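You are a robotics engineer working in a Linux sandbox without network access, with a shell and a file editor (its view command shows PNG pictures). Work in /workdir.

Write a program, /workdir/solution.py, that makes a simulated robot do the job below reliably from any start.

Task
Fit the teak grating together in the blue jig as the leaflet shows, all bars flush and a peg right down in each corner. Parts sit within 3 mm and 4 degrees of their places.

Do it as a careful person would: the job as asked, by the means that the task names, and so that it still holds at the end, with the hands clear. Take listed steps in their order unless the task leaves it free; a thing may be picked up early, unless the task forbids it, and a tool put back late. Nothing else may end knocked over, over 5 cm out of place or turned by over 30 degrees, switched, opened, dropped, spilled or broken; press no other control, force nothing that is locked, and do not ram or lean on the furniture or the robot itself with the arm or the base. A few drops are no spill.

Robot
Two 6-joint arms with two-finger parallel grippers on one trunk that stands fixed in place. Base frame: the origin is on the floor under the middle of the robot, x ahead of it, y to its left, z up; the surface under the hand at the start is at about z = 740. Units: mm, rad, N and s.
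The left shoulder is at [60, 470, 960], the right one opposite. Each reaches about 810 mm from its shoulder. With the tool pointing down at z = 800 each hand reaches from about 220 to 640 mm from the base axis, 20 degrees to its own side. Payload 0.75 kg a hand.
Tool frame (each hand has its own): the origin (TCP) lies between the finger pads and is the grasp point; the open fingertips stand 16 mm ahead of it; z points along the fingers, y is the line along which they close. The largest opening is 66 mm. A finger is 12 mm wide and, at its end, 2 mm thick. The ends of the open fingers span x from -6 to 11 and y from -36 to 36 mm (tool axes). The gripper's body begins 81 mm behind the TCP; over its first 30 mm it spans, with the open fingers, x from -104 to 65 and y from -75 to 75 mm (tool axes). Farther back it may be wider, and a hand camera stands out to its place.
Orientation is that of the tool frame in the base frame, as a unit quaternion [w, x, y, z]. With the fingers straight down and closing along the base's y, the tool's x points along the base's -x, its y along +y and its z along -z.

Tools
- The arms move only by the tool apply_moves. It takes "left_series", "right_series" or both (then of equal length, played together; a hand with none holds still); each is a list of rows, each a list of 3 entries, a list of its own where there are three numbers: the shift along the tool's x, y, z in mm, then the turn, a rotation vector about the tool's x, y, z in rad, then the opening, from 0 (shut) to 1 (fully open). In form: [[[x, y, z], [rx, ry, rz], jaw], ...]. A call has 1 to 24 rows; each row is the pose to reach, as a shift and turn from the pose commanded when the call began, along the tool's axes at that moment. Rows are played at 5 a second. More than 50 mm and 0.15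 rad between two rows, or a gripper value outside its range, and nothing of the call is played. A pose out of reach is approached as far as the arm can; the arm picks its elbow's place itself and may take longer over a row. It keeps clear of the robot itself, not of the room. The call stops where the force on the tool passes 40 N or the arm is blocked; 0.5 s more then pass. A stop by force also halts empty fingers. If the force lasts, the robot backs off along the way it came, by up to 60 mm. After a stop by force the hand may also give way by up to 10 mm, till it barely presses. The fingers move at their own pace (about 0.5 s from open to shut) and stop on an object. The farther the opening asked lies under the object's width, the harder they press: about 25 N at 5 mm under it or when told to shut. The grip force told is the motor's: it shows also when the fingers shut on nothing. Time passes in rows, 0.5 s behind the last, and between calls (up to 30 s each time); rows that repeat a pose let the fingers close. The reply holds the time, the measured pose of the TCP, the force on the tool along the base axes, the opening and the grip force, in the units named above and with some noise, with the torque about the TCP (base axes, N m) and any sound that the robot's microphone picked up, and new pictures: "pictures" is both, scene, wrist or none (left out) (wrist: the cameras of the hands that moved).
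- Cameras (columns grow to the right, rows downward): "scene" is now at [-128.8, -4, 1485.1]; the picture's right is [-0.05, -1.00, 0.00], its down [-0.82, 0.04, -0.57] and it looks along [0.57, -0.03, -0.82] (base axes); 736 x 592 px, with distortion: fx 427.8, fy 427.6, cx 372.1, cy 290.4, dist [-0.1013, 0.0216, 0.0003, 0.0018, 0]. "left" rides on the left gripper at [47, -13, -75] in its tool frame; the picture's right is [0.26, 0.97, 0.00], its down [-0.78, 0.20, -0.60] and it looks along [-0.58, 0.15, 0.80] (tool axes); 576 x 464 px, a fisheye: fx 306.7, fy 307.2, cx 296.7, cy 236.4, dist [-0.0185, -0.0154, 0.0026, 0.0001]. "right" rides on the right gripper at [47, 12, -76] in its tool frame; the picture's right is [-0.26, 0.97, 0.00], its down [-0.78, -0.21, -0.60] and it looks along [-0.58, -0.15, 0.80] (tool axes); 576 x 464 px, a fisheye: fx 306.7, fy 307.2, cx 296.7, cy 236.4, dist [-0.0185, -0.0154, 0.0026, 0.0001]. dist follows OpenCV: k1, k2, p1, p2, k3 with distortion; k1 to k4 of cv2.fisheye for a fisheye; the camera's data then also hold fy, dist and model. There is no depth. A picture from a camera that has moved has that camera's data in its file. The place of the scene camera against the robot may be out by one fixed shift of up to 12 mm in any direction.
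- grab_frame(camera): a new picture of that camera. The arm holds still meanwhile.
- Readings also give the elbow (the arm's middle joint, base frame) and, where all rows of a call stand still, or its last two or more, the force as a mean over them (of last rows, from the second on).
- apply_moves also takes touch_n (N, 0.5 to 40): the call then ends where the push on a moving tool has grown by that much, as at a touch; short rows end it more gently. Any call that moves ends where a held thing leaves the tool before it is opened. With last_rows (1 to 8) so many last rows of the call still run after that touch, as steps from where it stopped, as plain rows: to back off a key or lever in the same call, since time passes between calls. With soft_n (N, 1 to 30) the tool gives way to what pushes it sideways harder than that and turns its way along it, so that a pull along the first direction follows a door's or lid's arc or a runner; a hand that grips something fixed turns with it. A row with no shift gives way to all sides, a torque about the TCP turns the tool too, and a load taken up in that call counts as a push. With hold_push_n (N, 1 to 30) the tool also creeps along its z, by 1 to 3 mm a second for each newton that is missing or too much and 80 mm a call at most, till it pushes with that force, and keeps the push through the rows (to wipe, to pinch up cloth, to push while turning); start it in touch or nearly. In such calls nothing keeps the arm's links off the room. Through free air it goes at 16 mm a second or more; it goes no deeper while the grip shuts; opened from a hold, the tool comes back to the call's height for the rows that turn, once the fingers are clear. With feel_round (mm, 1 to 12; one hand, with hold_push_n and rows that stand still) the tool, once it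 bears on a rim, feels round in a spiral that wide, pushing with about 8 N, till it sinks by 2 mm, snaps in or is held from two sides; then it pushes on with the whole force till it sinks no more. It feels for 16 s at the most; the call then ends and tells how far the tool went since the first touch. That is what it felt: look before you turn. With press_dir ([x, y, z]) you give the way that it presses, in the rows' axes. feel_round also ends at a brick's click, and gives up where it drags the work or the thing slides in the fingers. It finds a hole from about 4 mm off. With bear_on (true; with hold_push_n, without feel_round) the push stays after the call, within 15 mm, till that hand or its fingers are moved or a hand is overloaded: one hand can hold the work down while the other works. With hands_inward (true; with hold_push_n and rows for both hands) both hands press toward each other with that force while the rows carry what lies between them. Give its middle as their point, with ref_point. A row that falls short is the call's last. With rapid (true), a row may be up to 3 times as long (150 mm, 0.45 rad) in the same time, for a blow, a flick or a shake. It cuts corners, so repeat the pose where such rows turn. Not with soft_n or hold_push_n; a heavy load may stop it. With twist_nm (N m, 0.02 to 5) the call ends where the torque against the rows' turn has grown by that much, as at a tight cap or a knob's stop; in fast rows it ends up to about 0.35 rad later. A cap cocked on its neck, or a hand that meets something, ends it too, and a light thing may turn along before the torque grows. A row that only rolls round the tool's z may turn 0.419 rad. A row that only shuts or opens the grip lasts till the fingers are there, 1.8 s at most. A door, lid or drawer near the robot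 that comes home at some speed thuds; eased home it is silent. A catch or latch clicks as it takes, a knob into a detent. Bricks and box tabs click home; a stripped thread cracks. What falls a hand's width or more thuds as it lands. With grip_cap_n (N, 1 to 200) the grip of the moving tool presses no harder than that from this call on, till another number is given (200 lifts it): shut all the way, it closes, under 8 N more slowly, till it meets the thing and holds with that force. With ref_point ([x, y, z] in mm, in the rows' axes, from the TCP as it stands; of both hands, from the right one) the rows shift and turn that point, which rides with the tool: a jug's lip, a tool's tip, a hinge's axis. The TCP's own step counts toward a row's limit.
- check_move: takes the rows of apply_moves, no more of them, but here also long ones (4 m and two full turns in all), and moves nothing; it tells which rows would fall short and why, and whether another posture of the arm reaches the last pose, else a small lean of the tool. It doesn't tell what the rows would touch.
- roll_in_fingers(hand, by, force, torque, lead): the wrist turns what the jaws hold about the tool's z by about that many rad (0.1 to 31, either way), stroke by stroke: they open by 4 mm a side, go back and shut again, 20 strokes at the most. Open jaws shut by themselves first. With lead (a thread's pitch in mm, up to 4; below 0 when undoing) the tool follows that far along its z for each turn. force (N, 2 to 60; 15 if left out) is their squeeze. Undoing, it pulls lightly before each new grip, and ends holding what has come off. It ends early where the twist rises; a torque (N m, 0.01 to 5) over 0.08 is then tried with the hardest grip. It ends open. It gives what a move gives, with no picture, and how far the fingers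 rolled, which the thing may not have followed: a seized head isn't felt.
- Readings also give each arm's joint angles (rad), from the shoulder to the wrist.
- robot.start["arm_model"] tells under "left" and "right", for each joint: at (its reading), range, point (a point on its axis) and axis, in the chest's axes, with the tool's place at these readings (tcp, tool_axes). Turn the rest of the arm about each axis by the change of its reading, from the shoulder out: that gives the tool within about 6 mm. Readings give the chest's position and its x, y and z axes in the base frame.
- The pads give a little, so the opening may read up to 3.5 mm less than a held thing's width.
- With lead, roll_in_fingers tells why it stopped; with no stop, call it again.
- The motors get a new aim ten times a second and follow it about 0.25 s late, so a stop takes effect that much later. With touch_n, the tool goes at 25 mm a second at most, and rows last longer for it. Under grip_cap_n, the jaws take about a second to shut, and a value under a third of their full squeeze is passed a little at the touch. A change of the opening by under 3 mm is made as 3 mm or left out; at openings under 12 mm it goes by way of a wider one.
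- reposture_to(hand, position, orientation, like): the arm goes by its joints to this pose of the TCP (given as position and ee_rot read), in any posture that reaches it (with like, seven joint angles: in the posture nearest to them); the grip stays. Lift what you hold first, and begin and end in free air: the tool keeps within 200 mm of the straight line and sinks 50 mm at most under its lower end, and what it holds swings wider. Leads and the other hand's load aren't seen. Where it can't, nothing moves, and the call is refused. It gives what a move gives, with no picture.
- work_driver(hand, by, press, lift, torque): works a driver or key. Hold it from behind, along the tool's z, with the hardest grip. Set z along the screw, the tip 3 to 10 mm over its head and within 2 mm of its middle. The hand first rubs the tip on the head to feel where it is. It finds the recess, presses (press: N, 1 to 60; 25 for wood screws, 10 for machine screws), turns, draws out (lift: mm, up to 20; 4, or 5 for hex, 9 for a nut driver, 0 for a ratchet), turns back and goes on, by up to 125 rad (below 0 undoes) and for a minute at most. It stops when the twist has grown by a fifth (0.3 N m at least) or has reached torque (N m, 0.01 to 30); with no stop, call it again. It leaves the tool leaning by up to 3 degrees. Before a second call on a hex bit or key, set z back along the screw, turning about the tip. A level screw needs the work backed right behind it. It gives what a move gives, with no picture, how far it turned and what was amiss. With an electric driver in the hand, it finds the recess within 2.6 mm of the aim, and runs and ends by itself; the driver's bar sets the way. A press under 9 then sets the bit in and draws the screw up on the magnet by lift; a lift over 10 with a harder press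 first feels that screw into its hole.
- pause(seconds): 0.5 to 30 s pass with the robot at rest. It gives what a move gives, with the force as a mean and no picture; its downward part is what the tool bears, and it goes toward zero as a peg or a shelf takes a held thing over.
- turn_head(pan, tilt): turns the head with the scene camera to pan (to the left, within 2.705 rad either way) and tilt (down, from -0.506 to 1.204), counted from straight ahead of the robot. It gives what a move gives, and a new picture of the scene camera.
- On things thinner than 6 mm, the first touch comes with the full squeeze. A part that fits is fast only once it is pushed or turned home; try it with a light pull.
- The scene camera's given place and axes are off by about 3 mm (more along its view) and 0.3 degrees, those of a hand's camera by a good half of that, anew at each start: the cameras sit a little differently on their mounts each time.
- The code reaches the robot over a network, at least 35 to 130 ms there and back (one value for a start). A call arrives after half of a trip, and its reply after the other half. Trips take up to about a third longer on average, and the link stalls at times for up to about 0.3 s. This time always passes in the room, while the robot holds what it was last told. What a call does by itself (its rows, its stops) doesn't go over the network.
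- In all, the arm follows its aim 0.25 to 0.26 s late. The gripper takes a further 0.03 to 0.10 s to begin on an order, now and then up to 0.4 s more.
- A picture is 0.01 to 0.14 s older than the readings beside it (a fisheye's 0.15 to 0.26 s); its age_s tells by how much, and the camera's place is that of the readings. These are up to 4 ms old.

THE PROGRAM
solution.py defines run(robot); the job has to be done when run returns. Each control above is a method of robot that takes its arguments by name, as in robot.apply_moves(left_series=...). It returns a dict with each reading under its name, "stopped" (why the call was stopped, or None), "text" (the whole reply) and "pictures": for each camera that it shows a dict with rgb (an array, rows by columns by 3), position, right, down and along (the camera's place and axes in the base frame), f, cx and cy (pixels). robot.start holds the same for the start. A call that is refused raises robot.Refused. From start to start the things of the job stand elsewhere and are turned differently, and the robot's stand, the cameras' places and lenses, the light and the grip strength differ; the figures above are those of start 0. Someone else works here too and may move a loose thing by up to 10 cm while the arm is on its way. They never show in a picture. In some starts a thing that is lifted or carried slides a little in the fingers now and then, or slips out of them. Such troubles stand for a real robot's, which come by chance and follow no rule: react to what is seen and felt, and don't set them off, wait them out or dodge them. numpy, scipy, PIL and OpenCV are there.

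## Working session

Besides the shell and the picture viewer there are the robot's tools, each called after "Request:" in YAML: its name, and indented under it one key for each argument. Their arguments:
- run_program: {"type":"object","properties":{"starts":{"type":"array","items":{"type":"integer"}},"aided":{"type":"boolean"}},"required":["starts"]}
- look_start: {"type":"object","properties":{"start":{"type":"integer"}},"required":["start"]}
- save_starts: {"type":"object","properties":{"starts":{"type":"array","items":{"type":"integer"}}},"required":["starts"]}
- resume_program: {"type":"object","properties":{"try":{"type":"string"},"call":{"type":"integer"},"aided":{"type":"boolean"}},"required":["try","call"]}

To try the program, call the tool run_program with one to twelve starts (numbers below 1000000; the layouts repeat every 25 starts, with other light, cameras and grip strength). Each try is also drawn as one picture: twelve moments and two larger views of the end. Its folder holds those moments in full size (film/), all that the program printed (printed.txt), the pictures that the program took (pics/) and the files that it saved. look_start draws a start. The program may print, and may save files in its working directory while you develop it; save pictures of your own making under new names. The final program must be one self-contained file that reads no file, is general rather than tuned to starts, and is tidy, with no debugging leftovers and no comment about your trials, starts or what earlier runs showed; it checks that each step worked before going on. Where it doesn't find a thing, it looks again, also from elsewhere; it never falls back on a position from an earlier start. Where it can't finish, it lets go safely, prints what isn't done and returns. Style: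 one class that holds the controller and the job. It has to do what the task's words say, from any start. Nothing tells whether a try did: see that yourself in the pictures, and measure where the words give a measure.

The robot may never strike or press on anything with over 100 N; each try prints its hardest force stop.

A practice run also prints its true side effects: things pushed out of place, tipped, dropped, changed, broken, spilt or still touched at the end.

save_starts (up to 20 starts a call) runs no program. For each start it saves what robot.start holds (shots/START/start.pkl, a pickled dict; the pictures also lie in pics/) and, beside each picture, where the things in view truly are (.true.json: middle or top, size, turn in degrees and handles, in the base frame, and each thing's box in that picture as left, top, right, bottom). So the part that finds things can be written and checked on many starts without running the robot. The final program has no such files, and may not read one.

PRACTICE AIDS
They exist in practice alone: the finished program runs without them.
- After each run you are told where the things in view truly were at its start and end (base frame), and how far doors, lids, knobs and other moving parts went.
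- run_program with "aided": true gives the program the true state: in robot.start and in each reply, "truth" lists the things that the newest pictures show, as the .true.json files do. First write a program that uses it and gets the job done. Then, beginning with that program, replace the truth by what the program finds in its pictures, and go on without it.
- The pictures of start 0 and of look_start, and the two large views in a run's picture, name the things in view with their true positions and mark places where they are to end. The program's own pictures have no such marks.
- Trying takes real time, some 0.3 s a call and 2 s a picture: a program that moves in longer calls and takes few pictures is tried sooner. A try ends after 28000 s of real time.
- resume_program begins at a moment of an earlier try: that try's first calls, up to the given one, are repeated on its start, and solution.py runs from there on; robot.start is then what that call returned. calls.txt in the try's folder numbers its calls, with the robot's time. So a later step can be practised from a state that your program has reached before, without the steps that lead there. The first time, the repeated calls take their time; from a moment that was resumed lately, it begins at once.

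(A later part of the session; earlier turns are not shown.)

```bash
cd /workdir; for s in 27 28 29 30 32; do echo "== $s"; grep -E "^TAKE|TROUBLE|SEARCH|FOUND|STOP|ROUND" runs/022_start$s/log.txt | grep -E -B1 -A1 "TROUBLE|SEARCH|FOUND|STOP" | cut -c1-170; done; echo; awk '/^TAKE 9/{p=1} p' runs/022_start27/log.txt | cut -c1-150 | head -70
```

```text
== 27
TAKE 8 cross slat [ 374.3 -437.6  750. ] roll 0 right final cost 2.9 at [-45.5   0.    1.2] pitch 0.45 w 18.0 lean 0.0 call 231 t514
TROUBLE it would not go down at [565.7 -34.5 784.2] call 316
TAKE 8 cross slat [ 376.1 -439.6  750. ] roll 0 right final cost 2.9 at [-45.5   0.    1.2] pitch 0.45 w 18.0 lean 0.0 call 327 t684
TAKE 9 cross slat [ 719.  -205.4  750. ] roll 0 right final cost 15.5 at [-49.5   0.    0.6] pitch 0.05 w 18.0 lean -0.58 call 350 t726
   !!STOP stopped in row 6 (right hand): the held thing left the tool; the comma 744.6 call 357
TROUBLE it slipped out of the fingers at [ 718.2 -206.1  781.2] call 358
SEARCH cross slat [ 718.2 -206.1] missing 1
ROUND 1 [ 738.7 -194.8]
FOUND [(array([ 742., -194.,  749.]), array([115.,   0., -90.]), '459/459')]
== 28
TAKE 9 cross slat [ 318.1 -238.1  750. ] roll 0 right final cost 2.1 at [-49.5   0.    0.6] pitch 0.05 w 18.0 lean -0.0 call 247 t558
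   !!STOP stopped in row 6 (right hand): the held thing left the tool; the comma 572.9 call 254
TROUBLE it slipped out of the fingers at [ 313.5 -237.8  787.3] call 255
SEARCH cross slat [ 313.5 -237.8] missing 1
ROUND 1 [ 313.6 -236.3]
FOUND [(array([ 316., -235.,  750.]), array([87.,  0.,  0.]), '510/552')]
TAKE 9 cross slat [ 316.2 -235.   750. ] roll 0 right final cost 2.1 at [-49.5   0.    0.6] pitch 0.05 w 18.0 lean -0.0 call 264 t605
== 29
TAKE 0 long frame rail [685.7 469.4 750. ] roll 0 left final cost 12.1 at [-100.     2.2    5.6] pitch 0.8 w 31.2 lean -0.0 call 16 t63
TROUBLE it is not where it was at [685.7 469.4 750. ] call 18
SEARCH long frame rail [685.7 469.4] missing 1
ROUND 1 [715.7 540.6]
FOUND [(array([715., 542., 750.]), array([169.,   0.,   0.]), '755/772')]
TAKE 0 long frame rail [715.1 541.6 750. ] roll 0 left final cost 12.1 at [-100.     2.2    5.6] pitch 0.8 w 31.2 lean -0.0 call 24 t107
== 30
TAKE 0 long frame rail [499.4 331.8 750. ] roll 0 left final cost 9.2 at [-100.     1.3    4.2] pitch 0.45 w 31.2 lean -0.0 call 18 t66
TROUBLE it sits badly in the hand at [494.5 333.6 785.9] call 26
SEARCH long frame rail [494.5 333.6] missing 1
ROUND 1 [494.9 332.9]
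FOUND [(array([494., 332., 750.]), array([-0.,  0.,  0.]), '830/907')]
TAKE 0 long frame rail [493.8 332.3 750. ] roll 0 left final cost 9.2 at [-100.     1.3    4.2] pitch 0.45 w 31.2 lean -0.0 call 36 t126
TROUBLE it sits badly in the hand at [492.5 334.4 787.8] call 45
SEARCH long frame rail [492.5 334.4] missing 1
ROUND 2 [492.5 333.5]
FOUND [(array([492., 333., 750.]), array([-1.,  0., -0.]), '805/872')]
TAKE 0 long frame rail [491.5 333.2 750. ] roll 0 left final cost 9.2 at [-100.     1.3    4.2] pitch 0.45 w 31.2 lean -0.0 call 55 t186
--
TAKE 6 cross slat [435.2   3.9 782. ] roll 0 left final cost 1.6 at [-49.5   0.    0.6] pitch 0.05 w 18.0 lean -0.0 call 199 t500
   !!STOP stopped in row 22 (left hand): the held thing left the tool; the comma 520.3 call 206
TROUBLE it slipped out of the fingers at [515.2 121.  793.8] call 207
SEARCH cross slat [515.2 121. ] missing 1
ROUND 3 [515.2 121. ]
== 32
TAKE 4 short frame rail [630.6 464.3 750. ] roll 0 left final cost 1.4 at [-49.5   0.    0.6] pitch 0.05 w 30.0 lean -0.0 call 136 t311
   !!STOP stopped in row 7 (left hand): the held thing left the tool; the comman 320.7 call 142
TROUBLE it slipped out of the fingers at [627.7 464.4 785.9] call 143
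SEARCH short frame rail [627.7 464.4] missing 1
ROUND 1 [620.7 467.9]
FOUND [(array([624., 465., 750.]), array([177.,   0.,  -0.]), '589/614')]
TAKE 4 short frame rail [624.2 464.8 750. ] roll 0 left final cost 1.4 at [-49.5   0.    0.6] pitch 0.05 w 30.0 lean 0.0 call 151 t348

TAKE 9 cross slat [ 719.  -205.4  750. ] roll 0 right final cost 15.5 at [-49.5   0.    0.6] pitch 0.05 w 18.0 lean -0.58 call 350 t726
      l112 t737 cam [-0.2 -1.6  0.7 -0.4 -0.1  0.2] jig 149/186 part 247/258 
      l113 t739 cam [ 0.4 -0.2  0.1 -0.1 -0.1 -0.1] jig 22/24 part 207/212 
      aim 1.5 [1.1 1.1] h 5.2
   !!STOP stopped in row 6 (right hand): the held thing left the tool; the comma 744.6 call 357
TROUBLE it slipped out of the fingers at [ 718.2 -206.1  781.2] call 358
SEARCH cross slat [ 718.2 -206.1] missing 1
      l114 t765 cam [0. 0. 0. 0. 0. 0.] jig 22/24 part 207/212 
      l115 t769 cam [-0.4 -0.7 -0.4 -0.2  0.1  0.1] jig 110/166 part 207/212 
      l116 t774 cam [ 1.3  0.2  0.6 -0.2  0.1  0. ] jig 98/106 part 207/212 
      l117 t779 cam [ 0.8 -0.3  0.3 -0.1 -0.1  0. ] jig 179/205 part 207/212 
ROUND 1 [ 738.7 -194.8]
FOUND [(array([ 742., -194.,  749.]), array([115.,   0., -90.]), '459/459')]
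```

```bash
cd /workdir && grep -E "^TAKE [45]" runs/022_start32/log.txt | cut -c1-170; awk '/^TAKE 4/{p=1} /^TAKE 5/{p=0} p' runs/022_start32/log.txt | grep -A4 -E "^TAKE" | cut -c1-150 | head -12; echo; awk '/^TAKE 8/{n++} n==1' runs/022_start27/log.txt | grep -v "aim " | cut -c1-130 | head -44; echo; head -8 runs/022_start30/log.txt | cut -c1-150
```

```text
TAKE 4 short frame rail [ 460.5 -296.6  750. ] roll 0 right STAGE cost 6.8 at [-47.5   0.    0.9] pitch 0.25 w 30.0 lean 0.0 call 99 t238
TAKE 4 short frame rail [494.3  32.8 782. ] roll 0 left final cost 1.6 at [-49.5   0.    0.6] pitch 0.05 w 30.0 lean -0.0 call 117 t276
TAKE 4 short frame rail [630.6 464.3 750. ] roll 0 left final cost 1.4 at [-49.5   0.    0.6] pitch 0.05 w 30.0 lean -0.0 call 136 t311
TAKE 4 short frame rail [624.2 464.8 750. ] roll 0 left final cost 1.4 at [-49.5   0.    0.6] pitch 0.05 w 30.0 lean 0.0 call 151 t348
TAKE 5 short frame rail [ 624.3 -374.9  750. ] roll 0 right final cost 1.8 at [-49.5   0.    0.6] pitch 0.05 w 30.0 lean 0.0 call 170 t388
TAKE 4 short frame rail [ 460.5 -296.6  750. ] roll 0 right STAGE cost 6.8 at [-47.5   0.    0.9] pitch 0.25 w 30.0 lean 0.0 call 99 t238
      l031 t244 cam [-1.   0.  -0.3  0.   0.   0. ] jig 338/351 part 294/297 
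      l032 t246 cam [ 0.3  0.   0.   0.  -0.1 -0. ] jig 338/351 part 413/425 
      aim 1.5 [5.4 1.3 1.3] h 10.2
      l033 t253 cam [ 0.  -0.1  0.6 -0.   0.  -0. ] jig 338/351 part 390/414 [-0.3 -0.   0.6  0.1 -0.2  1. ]
--
TAKE 4 short frame rail [494.3  32.8 782. ] roll 0 left final cost 1.6 at [-49.5   0.    0.6] pitch 0.05 w 30.0 lean -0.0 call 117 t276
      l038 t282 cam [ 0.4 -0.2  0.  -0.1 -0.1 -0.1] jig 483/501 part 243/287 
      l039 t284 cam [-0.1 -0.1 -0.2  0.1 -0.   0.1] jig 451/468 part 304/358 
      aim 1.5 [0.4 0.4] h 5.1
      l040 t292 cam [ 0.2  0.4  0.5  0.1  0.1 -0. ] jig 410/427 part 414/429 [ 0.5 -0.1  0.2  0.3  0.4 -0.9]
--

TAKE 8 cross slat [ 374.3 -437.6  750. ] roll 0 right final cost 2.9 at [-45.5   0.    1.2] pitch 0.45 w 18.0 lean 0.0 call 231 t5
      l080 t526 cam [-1.7  0.7 -1.2 -0.2  0.2  0. ] jig 38/38 part 308/317 
      l081 t528 cam [ 0.4 -0.2  0.2 -0.1 -0.1 -0. ] jig 38/38 part 353/393 
      l082 t534 cam [0. 0. 0. 0. 0. 0.] jig 38/38 part 250/346 [-0.5 -0.1  0.   0.2 -0.4  0. ]
  took opening 17.1 [ 0.7 -0.1  0.1  0.2 -0.2  0. ]
      l083 t542 cam [ 0.9  0.   0.7 -0.   0.2 -0.1] jig 129/131 part 93/119 [ 0.4  0.   0.8 -0.1  4.3 -0.2]
      l084 t544 cam [ 0.5  0.2 -0.3 -0.   0.  -0.1] jig 93/121 part 85/110 [ 0.  0.  0. -0.  0. -0.]
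    aimed [ 1.2 -0.8 12.8  1.5 -0.4 13.1] F [-2. -2.  1.]
    lower [ 1.  -0.7 12.1  1.2 -0.6 12.1] F [-8.  0.  8.]
    push  [ 1.9 -1.4  7.1  2.4 -0.8  9.3] F [9. 4. 9.]
      l085 t553 cam [-0.5 -0.2  0.2  0.1 -0.1 -0.1] jig 68/104 part 86/91 [ 0.  -0.2 -0.1  0.2 -5.   0.2]
    down  [ 1.8 -1.4  4.1  0.9 -1.2 20.8] F [9. 4. 9.]
      l086 t558 cam [ 0.4  0.3  0.2 -0.   0.1  0.1] jig 115/116 part 85/96 [ 0.  -0.   0.   0.  -0.2  0. ]
    aimed [ 0.  -0.3 10.8 -0.1 -0.4 11.7] F [-9. -2.  2.]
    lower [-0.8  0.1  8.6 -1.  -0.1  9.2] F [-14.  -3.   4.]
    push  [ 0.3 -0.1  7.7  0.  -0.3 10.8] F [13.  3.  5.]
      l087 t563 cam [-0.3 -0.2  0.   0.   0.  -0.1] jig 124/127 part 62/67 [ 0.1 -0.1  0.2  0.  -0.1 -0. ]
    down  [-0.1 -0.1  7.5 -0.5 -0.4 10.8] F [13.  3.  5.]
      l088 t569 cam [ 0.5 -0.1  0.1  0.  -0.1  0. ] jig 99/101 part 105/114 [-0.  0. -0.  0. -0.  0.]
    aimed [ 4.   0.5 18.2  3.7  0.2 19.8] F [-5. -1.  8.]
    lower [ 4.3  0.3 18.1  4.1  0.1 19.7] F [-19.  -3.  13.]
    push  [ 4.9  0.6 17.8  4.7  0.4 20.8] F [19.  4.  0.]
      l089 t578 cam [-0.2  0.1 -0.2  0.1  0.1 -0. ] jig 99/102 part 87/99 [-0.1  0.1 -0.2  0.  -0.1  0.1]
    down  [ 4.9  0.9 17.8  4.5  0.5 20.8] F [19.  4.  0.]
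      l090 t584 cam [ 0.  -0.1  0.1 -0.1  0.   0. ] jig 131/132 part 78/87 [-0. -0. -0. -0. -0. -0.]
    aimed [-1.9  0.2 11.5 -2.   0.2 12.8] F [18.  4. -5.]
    lower [-2.   0.7  8.2 -2.2  0.4  8.9] F [-19.  -4.   8.]
    push  [-1.1  0.7  7.9 -1.4  0.5 10. ] F [12.  4.  7.]
      l091 t591 cam [-0.2  0.3  0.   0.1 -0.  -0.1] jig 128/133 part 60/65 [-0.2  0.1 -0.3 -0.  -0.1  0. ]
    down  [-1.   1.2  8.2 -1.3  0.8 10.7] F [12.  4.  7.]
      l092 t595 cam [ 0.2 -0.   0.  -0.1  0.  -0. ] jig 119/120 part 97/108 [ 0.  -0.   0.1 -0.  -0.  -0. ]
    aimed [ 2.9  1.3 18.   3.   1.4 19.6] F [-6. -0.  8.]
    lower [ 2.8  1.2 17.4  2.9  1.3 19. ] F [-20.  -2.  13.]
    push  [ 2.5  1.5 17.2  2.9  2.  19.9] F [20.  4. -1.]
      l093 t605 cam [-0.1  0.   0.   0.1  0.   0. ] jig 109/110 part 92/103 [-0.2  0.1 -0.5  0.  -1.9  0.1]
    down  [ 2.6  1.6 16.6  2.6  1.9 24.6] F [20.  4. -1.]
      l094 t609 cam [ 0.3  0.1 -0.2  0.  -0.   0.1] jig 114/115 part 83/103 [ 0.1  0.   0.3 -0.   0.8 -0.1]
    aimed [ 2.4 -1.1 17.2  2.7 -0.8 18.3] F [10.  1.  2.]
    lower [ 0.4 -1.5  8.6  0.8 -1.   7.9] F [-21.  -3.   8.]
    push  [ 0.8 -1.3  8.1  1.1 -1.   9.9] F [19.  4.  1.]
      l095 t615 cam [-0.4  0.1  0.5  0.1  0.  -0.1] jig 112/117 part 63/71 [-0.1  0.1 -0.1 -0.  -0.6  0. ]
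    down  [ 0.7 -1.   8.4  0.7 -0.8 11.7] F [19.  4.  1.]
      l096 t620 cam [ 0.3  0.2 -0.3 -0.   0.   0.1] jig 119/120 part 83/94 [ 0. -0.  0.  0.  0. -0.]
      l097 t627 cam [ 0.  -0.5 -0.1 -0.1 -0.   0. ] jig 96/97 part 77/89 [ 0. -0.  0.  0. -0. -0.]

TAKE 0 long frame rail [499.4 331.8 750. ] roll 0 left final cost 9.2 at [-100.     1.3    4.2] pitch 0.45 w 31.2 lean -0.0 call 18 t66
      l001 t84 cam [-0.2  1.9 -0.2 -0.1  0.1  0. ] jig 238/247 part 263/269 
      l002 t86 cam [-0.   0.6 -0.4 -0.1  0.2  0.1] jig 161/166 part 263/284 
      aim 1.5 [2.3 0.6 0.6] h 6.5
      l003 t94 cam [-0.   0.5  0.   0.  -0.1 -0. ] jig 160/175 part 178/178 [ 0.  -0.1 -0.5 -0.   2.6  0.1]
  took opening 30.7 [-1.7 -0.1 -0.8 -0.   2.3  0.1]
TROUBLE it sits badly in the hand at [494.5 333.6 785.9] call 26
SEARCH long frame rail [494.5 333.6] missing 1
```

```bash
cd /workdir && ls && wc -l src/*.py && cat src/a_geom.py src/b_parts.py
```

```text
V.pkl
V2.pkl
ba.py
base.py
base2.py
build.py
cal.py
cam.py
core.py
dev1.py
dev2.py
dev3.py
dev4.py
dev5.py
devlib.py
devrun.py
fing.py
kin.py
lay.py
log.txt
mont.py
pics
runs
shots
solution.py
src
src_019.bak
start0
t1.py
t10.py
t11.py
t12.py
t13.py
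t14.py
t15.py
t16.py
t2.py
t3.py
t4.py
t5.py
t6.py
t7.py
t8.py
t9.py
v
vis.py
  160 src/a_geom.py
   97 src/b_parts.py
  254 src/c_vision.py
  259 src/d_search.py
   76 src/d_zgrips.py
  202 src/e_arm.py
  497 src/f_job.py
 1545 total
"""Fits the teak grating together in its jig.

Every part is found by fitting a model of its outline to the pictures. The arms are first
calibrated against the jig; each part is then picked, measured in the hand, steered over its
place, lowered, and checked before the next one is fetched.
Units are mm and rad; poses are 4 x 4 matrices in the base frame.
"""
from itertools import product
from types import SimpleNamespace as Record

import cv2
import numpy as np
from scipy.spatial.transform import Rotation

# ---------------------------------------------------------------------------- poses


def shift(x=0.0, y=0.0, z=0.0):
    pose = np.eye(4)
    pose[:3, 3] = x, y, z
    return pose


def turn(axis, angle):
    """Rotation about the x (0), y (1) or z (2) axis."""
    pose, a, b = np.eye(4), (axis + 1) % 3, (axis + 2) % 3
    pose[a, a] = pose[b, b] = np.cos(angle)
    pose[b, a], pose[a, b] = np.sin(angle), -np.sin(angle)
    return pose


def from_twist(twist):
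    """Pose from a shift followed by a rotation vector."""
    pose = shift(*twist[:3])
    pose[:3, :3] = cv2.Rodrigues(np.array(twist[3:], float))[0]
    return pose


def to_twist(pose):
    return np.r_[pose[:3, 3], Rotation.from_matrix(pose[:3, :3]).as_rotvec()]


def inverse(pose):
    result = np.eye(4)
    result[:3, :3] = pose[:3, :3].T
    result[:3, 3] = -pose[:3, 3] @ pose[:3, :3]
    return result


def carry(pose, points):
    return points @ pose[:3, :3].T + pose[:3, 3]


def difference(pose, reference):
    """Shift and turn, along the base axes, that take the reference to the pose."""
    rotation = Rotation.from_matrix(pose[:3, :3] @ reference[:3, :3].T)
    return np.r_[pose[:3, 3] - reference[:3, 3], rotation.as_rotvec()]


def heading(vector):
    return np.arctan2(vector[1], vector[0])


def unit(vectors):
    return vectors / np.maximum(np.linalg.norm(vectors, axis=-1, keepdims=True), 1e-9)


def hand_down(yaw, pitch=0.0, lean=0.0):
    """Fingers down, hand camera looking along yaw, the fingers pitched forward."""
    return turn(2, yaw) @ turn(0, lean) @ turn(1, np.pi - pitch)


# ---------------------------------------------------------------------------- the arms

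UPPER_ARM, ELBOW_OFFSET, FOREARM, HAND = 300.0, 60.0, 300.0, 199.8
JOINT_LOW = np.array([-3.0, -1.7, 0.36, -3.0, 0.12, -3.02])
JOINT_HIGH = np.array([3.0, 1.215, 2.9, 3.0, 2.17, 3.02])
CAMERA_MOUNT = {"left": (47.1, -12.55, -74.95, -0.5433, -0.4186, 1.2640),
                "right": (47.25, 12.65, -74.75, -0.4478, -0.5822, 1.7592)}
FULL_OPENING, FINGER_TIP = 66.0, 17.6
# Errors of an arm: joint offsets, sag of three joints, place of its base, place of its tool.
CALIBRATION_SPREAD = np.r_[[0.04] * 6, [0.015] * 3, [7.0] * 3, [0.006] * 3, [0.6] * 3, [0.003] * 3]


def shoulder(side):
    """side is 1 for the left arm and -1 for the right one."""
    return np.array([60.0, 470.0 * side, 960.0])


def forward(side, q):
    """Tool pose at the six joint angles."""
    pose = shift(*shoulder(side)) @ turn(2, -side * q[0]) @ turn(1, q[1])
    pose = pose @ shift(ELBOW_OFFSET, 0, UPPER_ARM) @ turn(1, q[2]) @ shift(z=FOREARM)
    return pose @ turn(2, -side * q[3]) @ turn(1, q[4]) @ turn(2, -side * q[5]) @ shift(z=HAND)


def backward(side, pose):
    """Joint angles for a tool pose. Beyond reach the elbow angle falls below its limit."""
    wrist = pose[:3, 3] - HAND * pose[:3, 2] - shoulder(side)
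    upper, skew = np.hypot(UPPER_ARM, ELBOW_OFFSET), np.arctan2(ELBOW_OFFSET, UPPER_ARM)
    cosine = (wrist @ wrist - upper ** 2 - FOREARM ** 2) / (2 * upper * FOREARM)
    bend = np.arccos(np.clip(cosine, -1, 1))
    slope = np.arctan2(np.hypot(wrist[0], wrist[1]), wrist[2])
    lift = slope - np.arctan2(FOREARM * np.sin(bend), upper + FOREARM * np.cos(bend)) - skew
    rest = (turn(2, heading(wrist)) @ turn(1, lift + bend + skew))[:3, :3].T @ pose[:3, :3]
    return np.array([-side * heading(wrist), lift, bend + skew, -side * heading(rest[:, 2]),
                     np.arccos(np.clip(rest[2, 2], -1, 1)),
                     -side * np.arctan2(rest[2, 1], -rest[2, 0])])


def gravity_loads(q):
    """The load of the arm's weight on shoulder, elbow and wrist, each about 1 at its most."""
    upper, fore = np.sin(q[1] + 0.2), np.sin(q[1] + q[2])
    hand = np.sin(q[1] + q[2] + q[4] * np.cos(q[3]))
    return np.array([0.55 * upper + 0.35 * fore + 0.1 * hand, 0.75 * fore + 0.25 * hand, hand])


def joint_errors(q, errors):
    """How far the true joint angles lie from their readings."""
    sag = errors[6:9] * gravity_loads(q)
    return errors[:6] + [0, sag[0], sag[1], 0, sag[2], 0]


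def friction_lag(q):
    """Command less reading of each joint while it moves in the negative and positive sense."""
    upper, elbow, _ = gravity_loads(q)
    return np.array([[-2, -4 - 50 * upper, -4 - 6 * elbow, -4, -6, -4],
                     [2, 2 - 11 * upper, 1, 4, 4, 4]]) / 1000


def resting_lag(q):
    """The command less reading that leaves the joints where they are."""
    return friction_lag(q).mean(0)


def base_error(side, errors):
    return shift(*shoulder(side)) @ from_twist(errors[9:15]) @ shift(*-shoulder(side))


def true_forward(side, q, errors):
    return (base_error(side, errors) @ forward(side, q + joint_errors(q, errors))
            @ from_twist(errors[15:]))


def true_backward(side, pose, errors):
    q = backward(side, inverse(base_error(side, errors)) @ pose @ inverse(from_twist(errors[15:])))
    return q - joint_errors(q - joint_errors(q, errors), errors)


def slack(q):
    """Distance of the joints from their nearest limit."""
    return min((q - JOINT_LOW).min(), (JOINT_HIGH - q).min())


def jacobian(function, x, step=1e-5):
    """Derivative of a pose-valued function."""
    here = function(x)
    return np.array([difference(function(x + d), here) for d in step * np.eye(len(x))]).T / step


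# ---------------------------------------------------------------------------- the parts

TABLE, PLATE, BAR_HEIGHT, PEG_LENGTH, PEG_RADIUS = 740.0, 12.0, 20.0, 30.0, 5.0
PALE, BLUE, TEAK, OAK = range(4)
# log(red / green) and log(blue / green) of each material
CHROMA = np.array([[0.06, -0.21], [-0.26, 0.28], [0.45, -0.36], [0.2, -0.42]])


def solid(rings):
    """Edges of a convex solid through stacked rings of corners, with their faces' normals."""
    corners, n, top = np.concatenate(rings).astype(float), len(rings[0]), len(rings) - 1
    faces = [list(range(n))[::-1], list(range(top * n, top * n + n))]
    faces += [[k + i, k + (i + 1) % n, k + n + (i + 1) % n, k + n + i]
              for k in range(0, top * n, n) for i in range(n)]
    sides = {}
    for face in faces:
        a, b, c, d = corners[face[:4]]
        for edge in zip(face, face[1:] + face[:1]):
            sides.setdefault(tuple(sorted(edge)), []).append(unit(np.cross(c - a, d - b)))
    return corners[np.array(list(sides))], np.array(list(sides.values()))


def block(centre, half, bottom, top, chamfer=(0.0, 0.0)):
    def ring(z, inset):
        return [[*(np.add(centre, np.subtract(half, inset) * corner)), z]
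                for corner in ((-1, -1), (1, -1), (1, 1), (-1, 1))]
    return solid([ring(bottom, 0), ring(top - max(*chamfer, 0.5), 0), ring(top, chamfer)])


def model(solids, materials, axes=np.eye(3)):
    """A part made of solids; each is also bounded by slabs along the axes, for ray casting."""
    spans = [edges.reshape(-1, 3) @ axes.T for edges, _ in solids]
    return Record(edges=np.concatenate([edges for edges, _ in solids]),
                  normals=np.concatenate([normals for _, normals in solids]),
                  edge_material=np.repeat(materials, [len(edges) for edges, _ in solids]),
                  materials=np.array(materials), axes=axes,
                  slabs=np.array([[span.min(0), span.max(0)] for span in spans]))


def jig_model():
    """The plate, long along x, with its fences and guide blocks, and the peg rack before it."""
    guides = [((154.3 * s, 0), (8, 96)) for s in (-1, 1)]
    guides += [((100 * s, 104.3 * t), (25, 8)) for s in (-1, 1) for t in (-1, 1)]
    guides += [((100 * s, 50 * t), (11, 15.7)) for s in (-1, 1) for t in (-1, 0, 1)]
    solids = [block((0, 0), (166, 116), 0, PLATE), block((0, 168), (100, 14), 0, PLATE)]
    solids += [block(*guide, PLATE, PLATE + 8, (2, 2)) for guide in guides]
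    return model(solids, [BLUE] + [PALE] * (len(solids) - 1))


def bar_model(length, width):
    """Along x. Long bars have their teeth up, short ones down."""
    reach, up = (100, 1) if length > 200 else (50, -1)
    solids = [block((0, 0), (length / 2, width / 2), -BAR_HEIGHT / 2, 0)]
    solids += [block((x, 0), (15.6, width / 2), 0, BAR_HEIGHT / 2, (1.3, 0))
               for x in range(-reach, reach + 1, 50)]
    flip = np.array([1, up, up])
    bar = model([(edges * flip, normals * flip) for edges, normals in solids], [TEAK] * len(solids))
    bar.half = np.array([length, width, BAR_HEIGHT]) / 2
    return bar


def peg_model():
    """Along z."""
    angles = np.arange(16) * np.pi / 8
    around = np.c_[np.cos(angles), np.sin(angles), 0 * angles]
    rings = [around * (PEG_RADIUS - inset) + [0, 0, end * (PEG_LENGTH / 2 - back)]
             for end, inset, back in ((-1, 1, 0), (-1, 0, 1), (1, 0, 1), (1, 1, 0))]
    peg = model([solid(rings)], [OAK], np.r_[around[:8], [[0, 0, 1]]])
    peg.half = np.array([PEG_RADIUS, PEG_RADIUS, PEG_LENGTH / 2])
    return peg


MODELS = {"jig": jig_model(), "peg": peg_model(),
          "long frame rail": bar_model(292, 30), "long bearer": bar_model(292, 18),
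          "short frame rail": bar_model(192, 30), "cross slat": bar_model(192, 18)}


def thing(kind, pose):
    return Record(kind=kind, model=MODELS[kind], pose=pose)


def lying(kind, plane, roll):
    """Pose of a bar that lies on the plane, rolled from upright by so many quarter turns."""
    return plane @ shift(z=MODELS[kind].half[2 - roll % 2]) @ turn(0, roll * np.pi / 2)


def leaflet_steps():
    """Kind and pose in the jig of every part, in the order of assembly."""
    level, across = PLATE + BAR_HEIGHT / 2, turn(2, np.pi / 2)
    steps = [("long frame rail", shift(0, y, level)) for y in (-81, 81)]
    steps += [("long bearer", shift(0, y, level)) for y in (-25, 25)]
    steps += [("short frame rail", shift(x, 0, level) @ across) for x in (131, -131)]
    steps += [("cross slat", shift(x, 0, level) @ across) for x in (75, 25, -25, -75)]
    return steps + [("peg", shift(x, y, PLATE + PEG_LENGTH / 2))
                    for y in (-81, 81) for x in (131, -131)]
```

```bash
cd /workdir && cat src/c_vision.py
```

```text
# ---------------------------------------------------------------------------- pictures

POSE_SPREAD = np.array([0.7, 0.7, 0.7, 0.003, 0.003, 0.003])  # of a calibrated hand camera
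COARSE, MEDIUM, FINE = (24, 16, 10, 6, 4, 3), (12, 8, 5, 3, 3), (6, 4, 3)  # pixels to seek edges in


def make_view(picture):
    """A picture with its lens and pose, and how far each pixel lies from the black robot."""
    rgb = picture["rgb"].astype(np.float32)
    smooth = cv2.GaussianBlur(rgb, (0, 0), 1.2)
    red, green, blue = np.moveaxis(smooth, 2, 0)
    value = smooth.max(2)
    dark = (value < 0.36 * np.percentile(value, 85)) & (red < 1.22 * green + 2) & (blue < 1.45 * red + 4)
    dark = cv2.morphologyEx(dark.astype(np.uint8), cv2.MORPH_OPEN, np.ones((7, 7), np.uint8))
    pose = shift(*picture["position"])
    axes = np.array([picture["right"], picture["down"], picture["along"]], float).T
    pose[:3, :3] = Rotation.from_matrix(axes).as_matrix()
    return Record(rgb=rgb, pose=pose, fisheye=picture["model"] == "fisheye",
                  focal=np.array([picture["f"], picture["fy"]]), dist=np.array(picture["dist"], float),
                  centre=np.array([picture["cx"], picture["cy"]]),
                  clear=cv2.distanceTransform(np.pad(1 - dark, 1), cv2.DIST_L2, 3)[1:-1, 1:-1])


def project(view, points):
    """Pixels of points in the base frame; what lies behind the camera lands far outside."""
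    local, k = carry(inverse(view.pose), points), view.dist
    if view.fisheye:
        radius = np.maximum(np.hypot(local[..., 0], local[..., 1]), 1e-9)
        angle = np.arctan2(radius, local[..., 2])
        bent = angle * np.polyval([*k[::-1], 1], np.minimum(angle ** 2, 2))
        return local[..., :2] * (bent / radius)[..., None] * view.focal + view.centre
    x, y = np.moveaxis(local[..., :2] / np.maximum(local[..., 2:], 1e-3), -1, 0)
    r2 = np.minimum(x * x + y * y, 3)
    gain = np.polyval([k[4], k[1], k[0], 1], r2)
    return np.stack([x * gain + 2 * k[2] * x * y + k[3] * (r2 + 2 * x * x),
                     y * gain + 2 * k[3] * x * y + k[2] * (r2 + 2 * y * y)], -1) * view.focal + view.centre


def rays(view, pixels):
    """Directions in the base frame through a list of pixels."""
    flat = (pixels - view.centre) / view.focal
    if view.fisheye:
        angle = bent = np.linalg.norm(flat, axis=1, keepdims=True)
        for _ in range(6):
            angle = bent / np.polyval([*view.dist[::-1], 1], np.minimum(angle ** 2, 2))
        local = np.c_[unit(flat) * np.sin(angle), np.cos(angle)]
    else:
        flat = cv2.undistortPoints(flat[:, None], np.eye(3), view.dist)[:, 0]
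        local = unit(np.c_[flat, np.ones(len(flat))])
    return local @ view.pose[:3, :3].T


def sample(image, pixels):
    """The image at a two-dimensional array of pixels; zero outside it."""
    return cv2.remap(image, np.clip(pixels, -9, 9999).astype(np.float32), None, cv2.INTER_LINEAR)


def chroma(rgb):
    logs = np.log(rgb + 6)
    return logs[..., ::2] - logs[..., 1:2]


def cast(scene, origin, directions):
    """Range, material and index of what each ray meets first; pale wood if it meets nothing."""
    nearest = np.full(len(directions), np.inf)
    material, index = np.full(len(directions), PALE), np.full(len(directions), -1)
    for i, item in enumerate(scene):
        axes = item.pose[:3, :3] @ item.model.axes.T
        slabs = item.model.slabs - (origin - item.pose[:3, 3]) @ axes
        rate = 1 / (directions @ axes + 1e-12)
        a, b = slabs[:, 0].min(0) * rate, slabs[:, 1].max(0) * rate
        near = np.flatnonzero(np.maximum(np.minimum(a, b).max(1), 0) < np.maximum(a, b).min(1))
        a, b = slabs[:, 0] * rate[near, None], slabs[:, 1] * rate[near, None]
        enter, leave = np.minimum(a, b).max(2), np.maximum(a, b).min(2)
        enter[(enter >= leave) | (enter <= 0)] = np.inf
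        hit = enter.min(1) < nearest[near]
        nearest[near[hit]], index[near[hit]] = enter.min(1)[hit], i
        material[near[hit]] = item.model.materials[enter.argmin(1)[hit]]
    return nearest, material, index


def outline(view, scene, item, spacing):
    """Points on the item's contour that the camera should see against another material."""
    shape, eye = item.model, carry(inverse(item.pose), view.pose[:3, 3])
    facing = np.einsum("ejk,ek->ej", shape.normals, eye - shape.edges[:, 0]) > 0
    edge = np.flatnonzero(facing[:, 0] != facing[:, 1])
    a, b = shape.edges[edge, 0], shape.edges[edge, 1]
    closest = np.linalg.norm(np.array([a, b, (a + b) / 2]) - eye, axis=2).min(0)
    counts = np.round(np.linalg.norm(b - a, axis=1) / closest * view.focal[0] / spacing).astype(int)
    if not counts.any():
        return None
    edge, a, b = (np.repeat(values, counts, 0) for values in (edge, a, b))
    local = a + (b - a) * np.concatenate([(np.arange(n) + 0.5) / n for n in counts if n])[:, None]
    pixel, ahead, outside = project(view, carry(item.pose, np.array(
        [local, local + 0.5 * unit(b - a), local + 0.3 * shape.normals[edge].sum(1)])))
    normal = unit((ahead - pixel)[:, ::-1] * [1, -1])
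    normal *= np.sign(((outside - pixel) * normal).sum(1))[:, None]
    distance = np.linalg.norm(local - eye, axis=1)
    keep = sample(view.clear, pixel[None])[0] > 4
    keep &= np.linalg.norm(ahead - pixel, axis=1) * distance > 0.1 * view.focal[0]
    if not keep.any():
        return None
    edge, local, pixel, normal, distance = (v[keep] for v in (edge, local, pixel, normal, distance))
    probes = rays(view, np.concatenate([pixel + step * normal for step in (2.2, 3.8, -2.2)]))
    ranges, material, index = (v.reshape(3, -1) for v in cast(scene, view.pose[:3, 3], probes))
    own, me = shape.edge_material[edge], [other is item for other in scene].index(True)
    keep = (material[0] != own) & (material[1] == material[0]) & (material[2] == own) & (index[2] == me)
    keep &= (ranges[0] > distance - np.where(index[0] == me, 8, 2)) & (ranges[2] > distance - 25)
    if not keep.any():
        return None
    return Record(view=view, item=item, local=local[keep], pixel=pixel[keep], normal=normal[keep],
                  contrast=(CHROMA[own] - CHROMA[material[0]])[keep])


def steepest(profiles):
    """Where each profile rises most, in samples from its middle."""
    rise = np.diff(profiles, axis=1)
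    rise = np.maximum(rise - 0.25 * rise.max(1, keepdims=True), 0) + 1e-9
    return rise @ (np.arange(rise.shape[1]) - (rise.shape[1] - 1) / 2) / rise.sum(1)


def seek_edges(contour, reach):
    """Looks across each contour point for the expected change of colour."""
    view, steps, rows = contour.view, np.arange(-reach - 4, reach + 5), np.arange(len(contour.pixel))
    lines = contour.pixel[:, None] + steps[:, None] * contour.normal[:, None]
    along = (contour.normal[:, ::-1] * [-1, 1])[:, None]
    colours = sum(sample(view.rgb, lines + k * along) for k in (-1.2, 0, 1.2)) / 3
    free = sample(view.clear, lines) > 2
    likeness = np.einsum("nsk,nk->ns", chroma(colours), contour.contrast)
    likeness /= (contour.contrast ** 2).sum(1)[:, None]

    def at(values, k):
        return values[:, 4 + k:len(steps) - 4 + k]
    change = sum(at(likeness, -k) - at(likeness, k) for k in (1, 2, 3)) / 3
    change *= at(free, -3) & at(free, 0) & at(free, 3)
    best = (np.minimum(change, 1 + 0.2 * change) * (1 - 0.35 * (steps[4:-4] / reach) ** 2)).argmax(1)
    near = colours[rows[:, None], best[:, None] + np.arange(1, 8)]
    inner, outer = unit(near[:, :2].mean(1)), near[:, -2:].mean(1)
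    telling = outer - inner * (inner * outer).sum(1)[:, None]
    offset = best - reach + steepest(np.einsum("nsk,nk->ns", near, telling))
    contour.found = (change[rows, best] > 0.33) & (best > 0) & (best < 2 * reach)
    contour.seen = contour.pixel + contour.normal * offset[:, None]


def misfit(view, points, normals, seen):
    """Pixel error across each edge, and its change with a move of the edge's point."""
    pixels = project(view, points + np.r_[np.zeros((1, 3)), 0.05 * np.eye(3)][:, None])
    across = (pixels * normals).sum(2)
    return (seen * normals).sum(1) - across[0], (across[1:] - across[0]).T / 0.05


def twist_gradient(frame, points, gradient):
    """Turns a gradient for moves of points into one for a twist of the frame they ride on."""
    gradient = gradient @ frame[:3, :3]
    return np.c_[gradient, np.cross(carry(inverse(frame), points), gradient)]


def freedom(item, spread, frame=None):
    """Lets a fit move the item (or the view) by a twist of the frame, with that prior spread."""
    covariance = np.diag(np.square(spread)) if np.ndim(spread) == 1 else spread
    return Record(item=item, start=item.pose, frame=item.pose if frame is None else frame,
                  prior=np.linalg.inv(covariance + 1e-10 * np.eye(6)), twist=np.zeros(6))


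def resting(item, slide, spin):
    """The freedom of a thing that rests on a level surface."""
    return freedom(item, [slide, slide, 0, 0, 0, spin], shift(*item.pose[:3, 3]))


def fit(views, scene, items, freedoms, reaches):
    """Moves what is free until the items' outlines lie on the pictures' edges.

    Each item is told how many of its contour points are in sight and how many were met.
    Returns the information that the pictures hold on the twists.
    """
    twists = np.concatenate([free.twist for free in freedoms])
    prior = np.zeros((len(twists), len(twists)))
    for k, free in enumerate(freedoms):
        prior[6 * k:6 * k + 6, 6 * k:6 * k + 6] = free.prior
    information = 0 * prior
    for reach in reaches:
        contours = [outline(view, scene, item, 4 if reach < 6 else 6) for view in views for item in items]
        contours = [contour for contour in contours if contour]
        for contour in contours:
            seek_edges(contour, reach)
        for sharpness in (1, 1.5, 2.5):
            scale = max(0.5, reach / 3 / sharpness)
            information, pull = 0 * prior, -prior @ twists
            for item in items:
                item.in_sight = item.met = 0
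            for contour in contours:
                view, points = contour.view, carry(contour.item.pose, contour.local)
                error, gradient = misfit(view, points, contour.normal, contour.seen)
                rows = np.zeros((len(error), len(twists)))
                for k, free in enumerate(freedoms):
                    if free.item is view or free.item is contour.item:
                        rows[:, 6 * k:6 * k + 6] = twist_gradient(
                            free.frame, points, -gradient if free.item is view else gradient)
                weight = contour.found / (1 + (error / scale) ** 2) ** 2 / (2 * scale) ** 2
                information += rows.T @ (rows * weight[:, None])
                pull += rows.T @ (weight * error)
                contour.item.in_sight += len(error)
                contour.item.met += int((contour.found & (abs(error) < 1.3)).sum())
            twists += np.linalg.solve(information + prior, pull)
            for free, twist in zip(freedoms, twists.reshape(-1, 6)):
                free.item.pose = free.frame @ from_twist(twist) @ inverse(free.frame) @ free.start
    return information


def refine(views, known, free, reaches):
    """Fits one thing to several pictures, each of whose cameras may be a little out."""
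    views = [Record(**vars(view)) for view in views]
    cameras = [freedom(view, 1.5 * POSE_SPREAD) for view in views] if len(views) > 1 else []
    fit(views, known + [free.item], [free.item], [free] + cameras, reaches)
    return free.item


def agreement(item):
    """Share of the item's expected contour that the last fit met."""
    return item.met / (item.in_sight + 5)


def fit_mount(picture, nominal, opening):
    """The hand camera's pose in the tool frame, from the outline of the open fingers."""
    view, lines = make_view(picture), []
    for s in (-1, 1):
        far, near = np.array([[x, s * (opening / 2 + 0.07), FINGER_TIP] for x in (-1.43, 8.4)])
        lines += [(far, [-0.356, 0.097 * s, -1], 2, 26, [-1, -3 * s, 0]),
                  (far, [1, 0, 0], 2, 8, [0, -s, 1]),
                  (near + [0, 2.09 * s, 0], [0.2, 0.432 * s, -1], 2, 26, [1, s, 0.5])]
    points, tangents, outward = np.concatenate(
        [[[start + t * np.array(way), way, out] for t in np.linspace(first, last, 8)]
         for start, way, first, last, out in lines]).transpose(1, 0, 2)
    grey, rows = view.rgb.mean(2), np.arange(len(points))
    prior, twist = np.diag([1.5 ** -2] * 3 + [0.003 ** -2] * 3), np.zeros(6)
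    view.pose = nominal
    for reach in (20, 16, 12, 8, 6, 4, 3, 3):
        pixel, ahead, outside = project(view, np.array(
            [points, points + 0.3 * tangents, points + 0.2 * outward]))
        normal = unit((ahead - pixel)[:, ::-1] * [1, -1])
        normal *= np.sign(((outside - pixel) * normal).sum(1))[:, None]
        shades = sample(grey, pixel[:, None] + np.arange(-reach - 3, reach + 4)[:, None] * normal[:, None])
        rise = np.log((shades[:, 5:-1] + 10) / (shades[:, 1:-5] + 10))
        best = rise.argmax(1)
        offset = best - reach + steepest(shades[rows[:, None], best[:, None] + np.arange(7)])
        error, gradient = misfit(view, points, normal, pixel + normal * offset[:, None])
        gradient = twist_gradient(nominal, points, -gradient)
        weight = 4 * (rise.max(1) > 0.6) / (1 + (error / max(0.5, reach / 3)) ** 2) ** 2
        twist += np.linalg.solve(gradient.T @ (gradient * weight[:, None]) + prior,
                                 gradient.T @ (weight * error) - prior @ twist)
        view.pose = nominal @ from_twist(twist)
    return view.pose, np.mean(abs(error) < 1)
```

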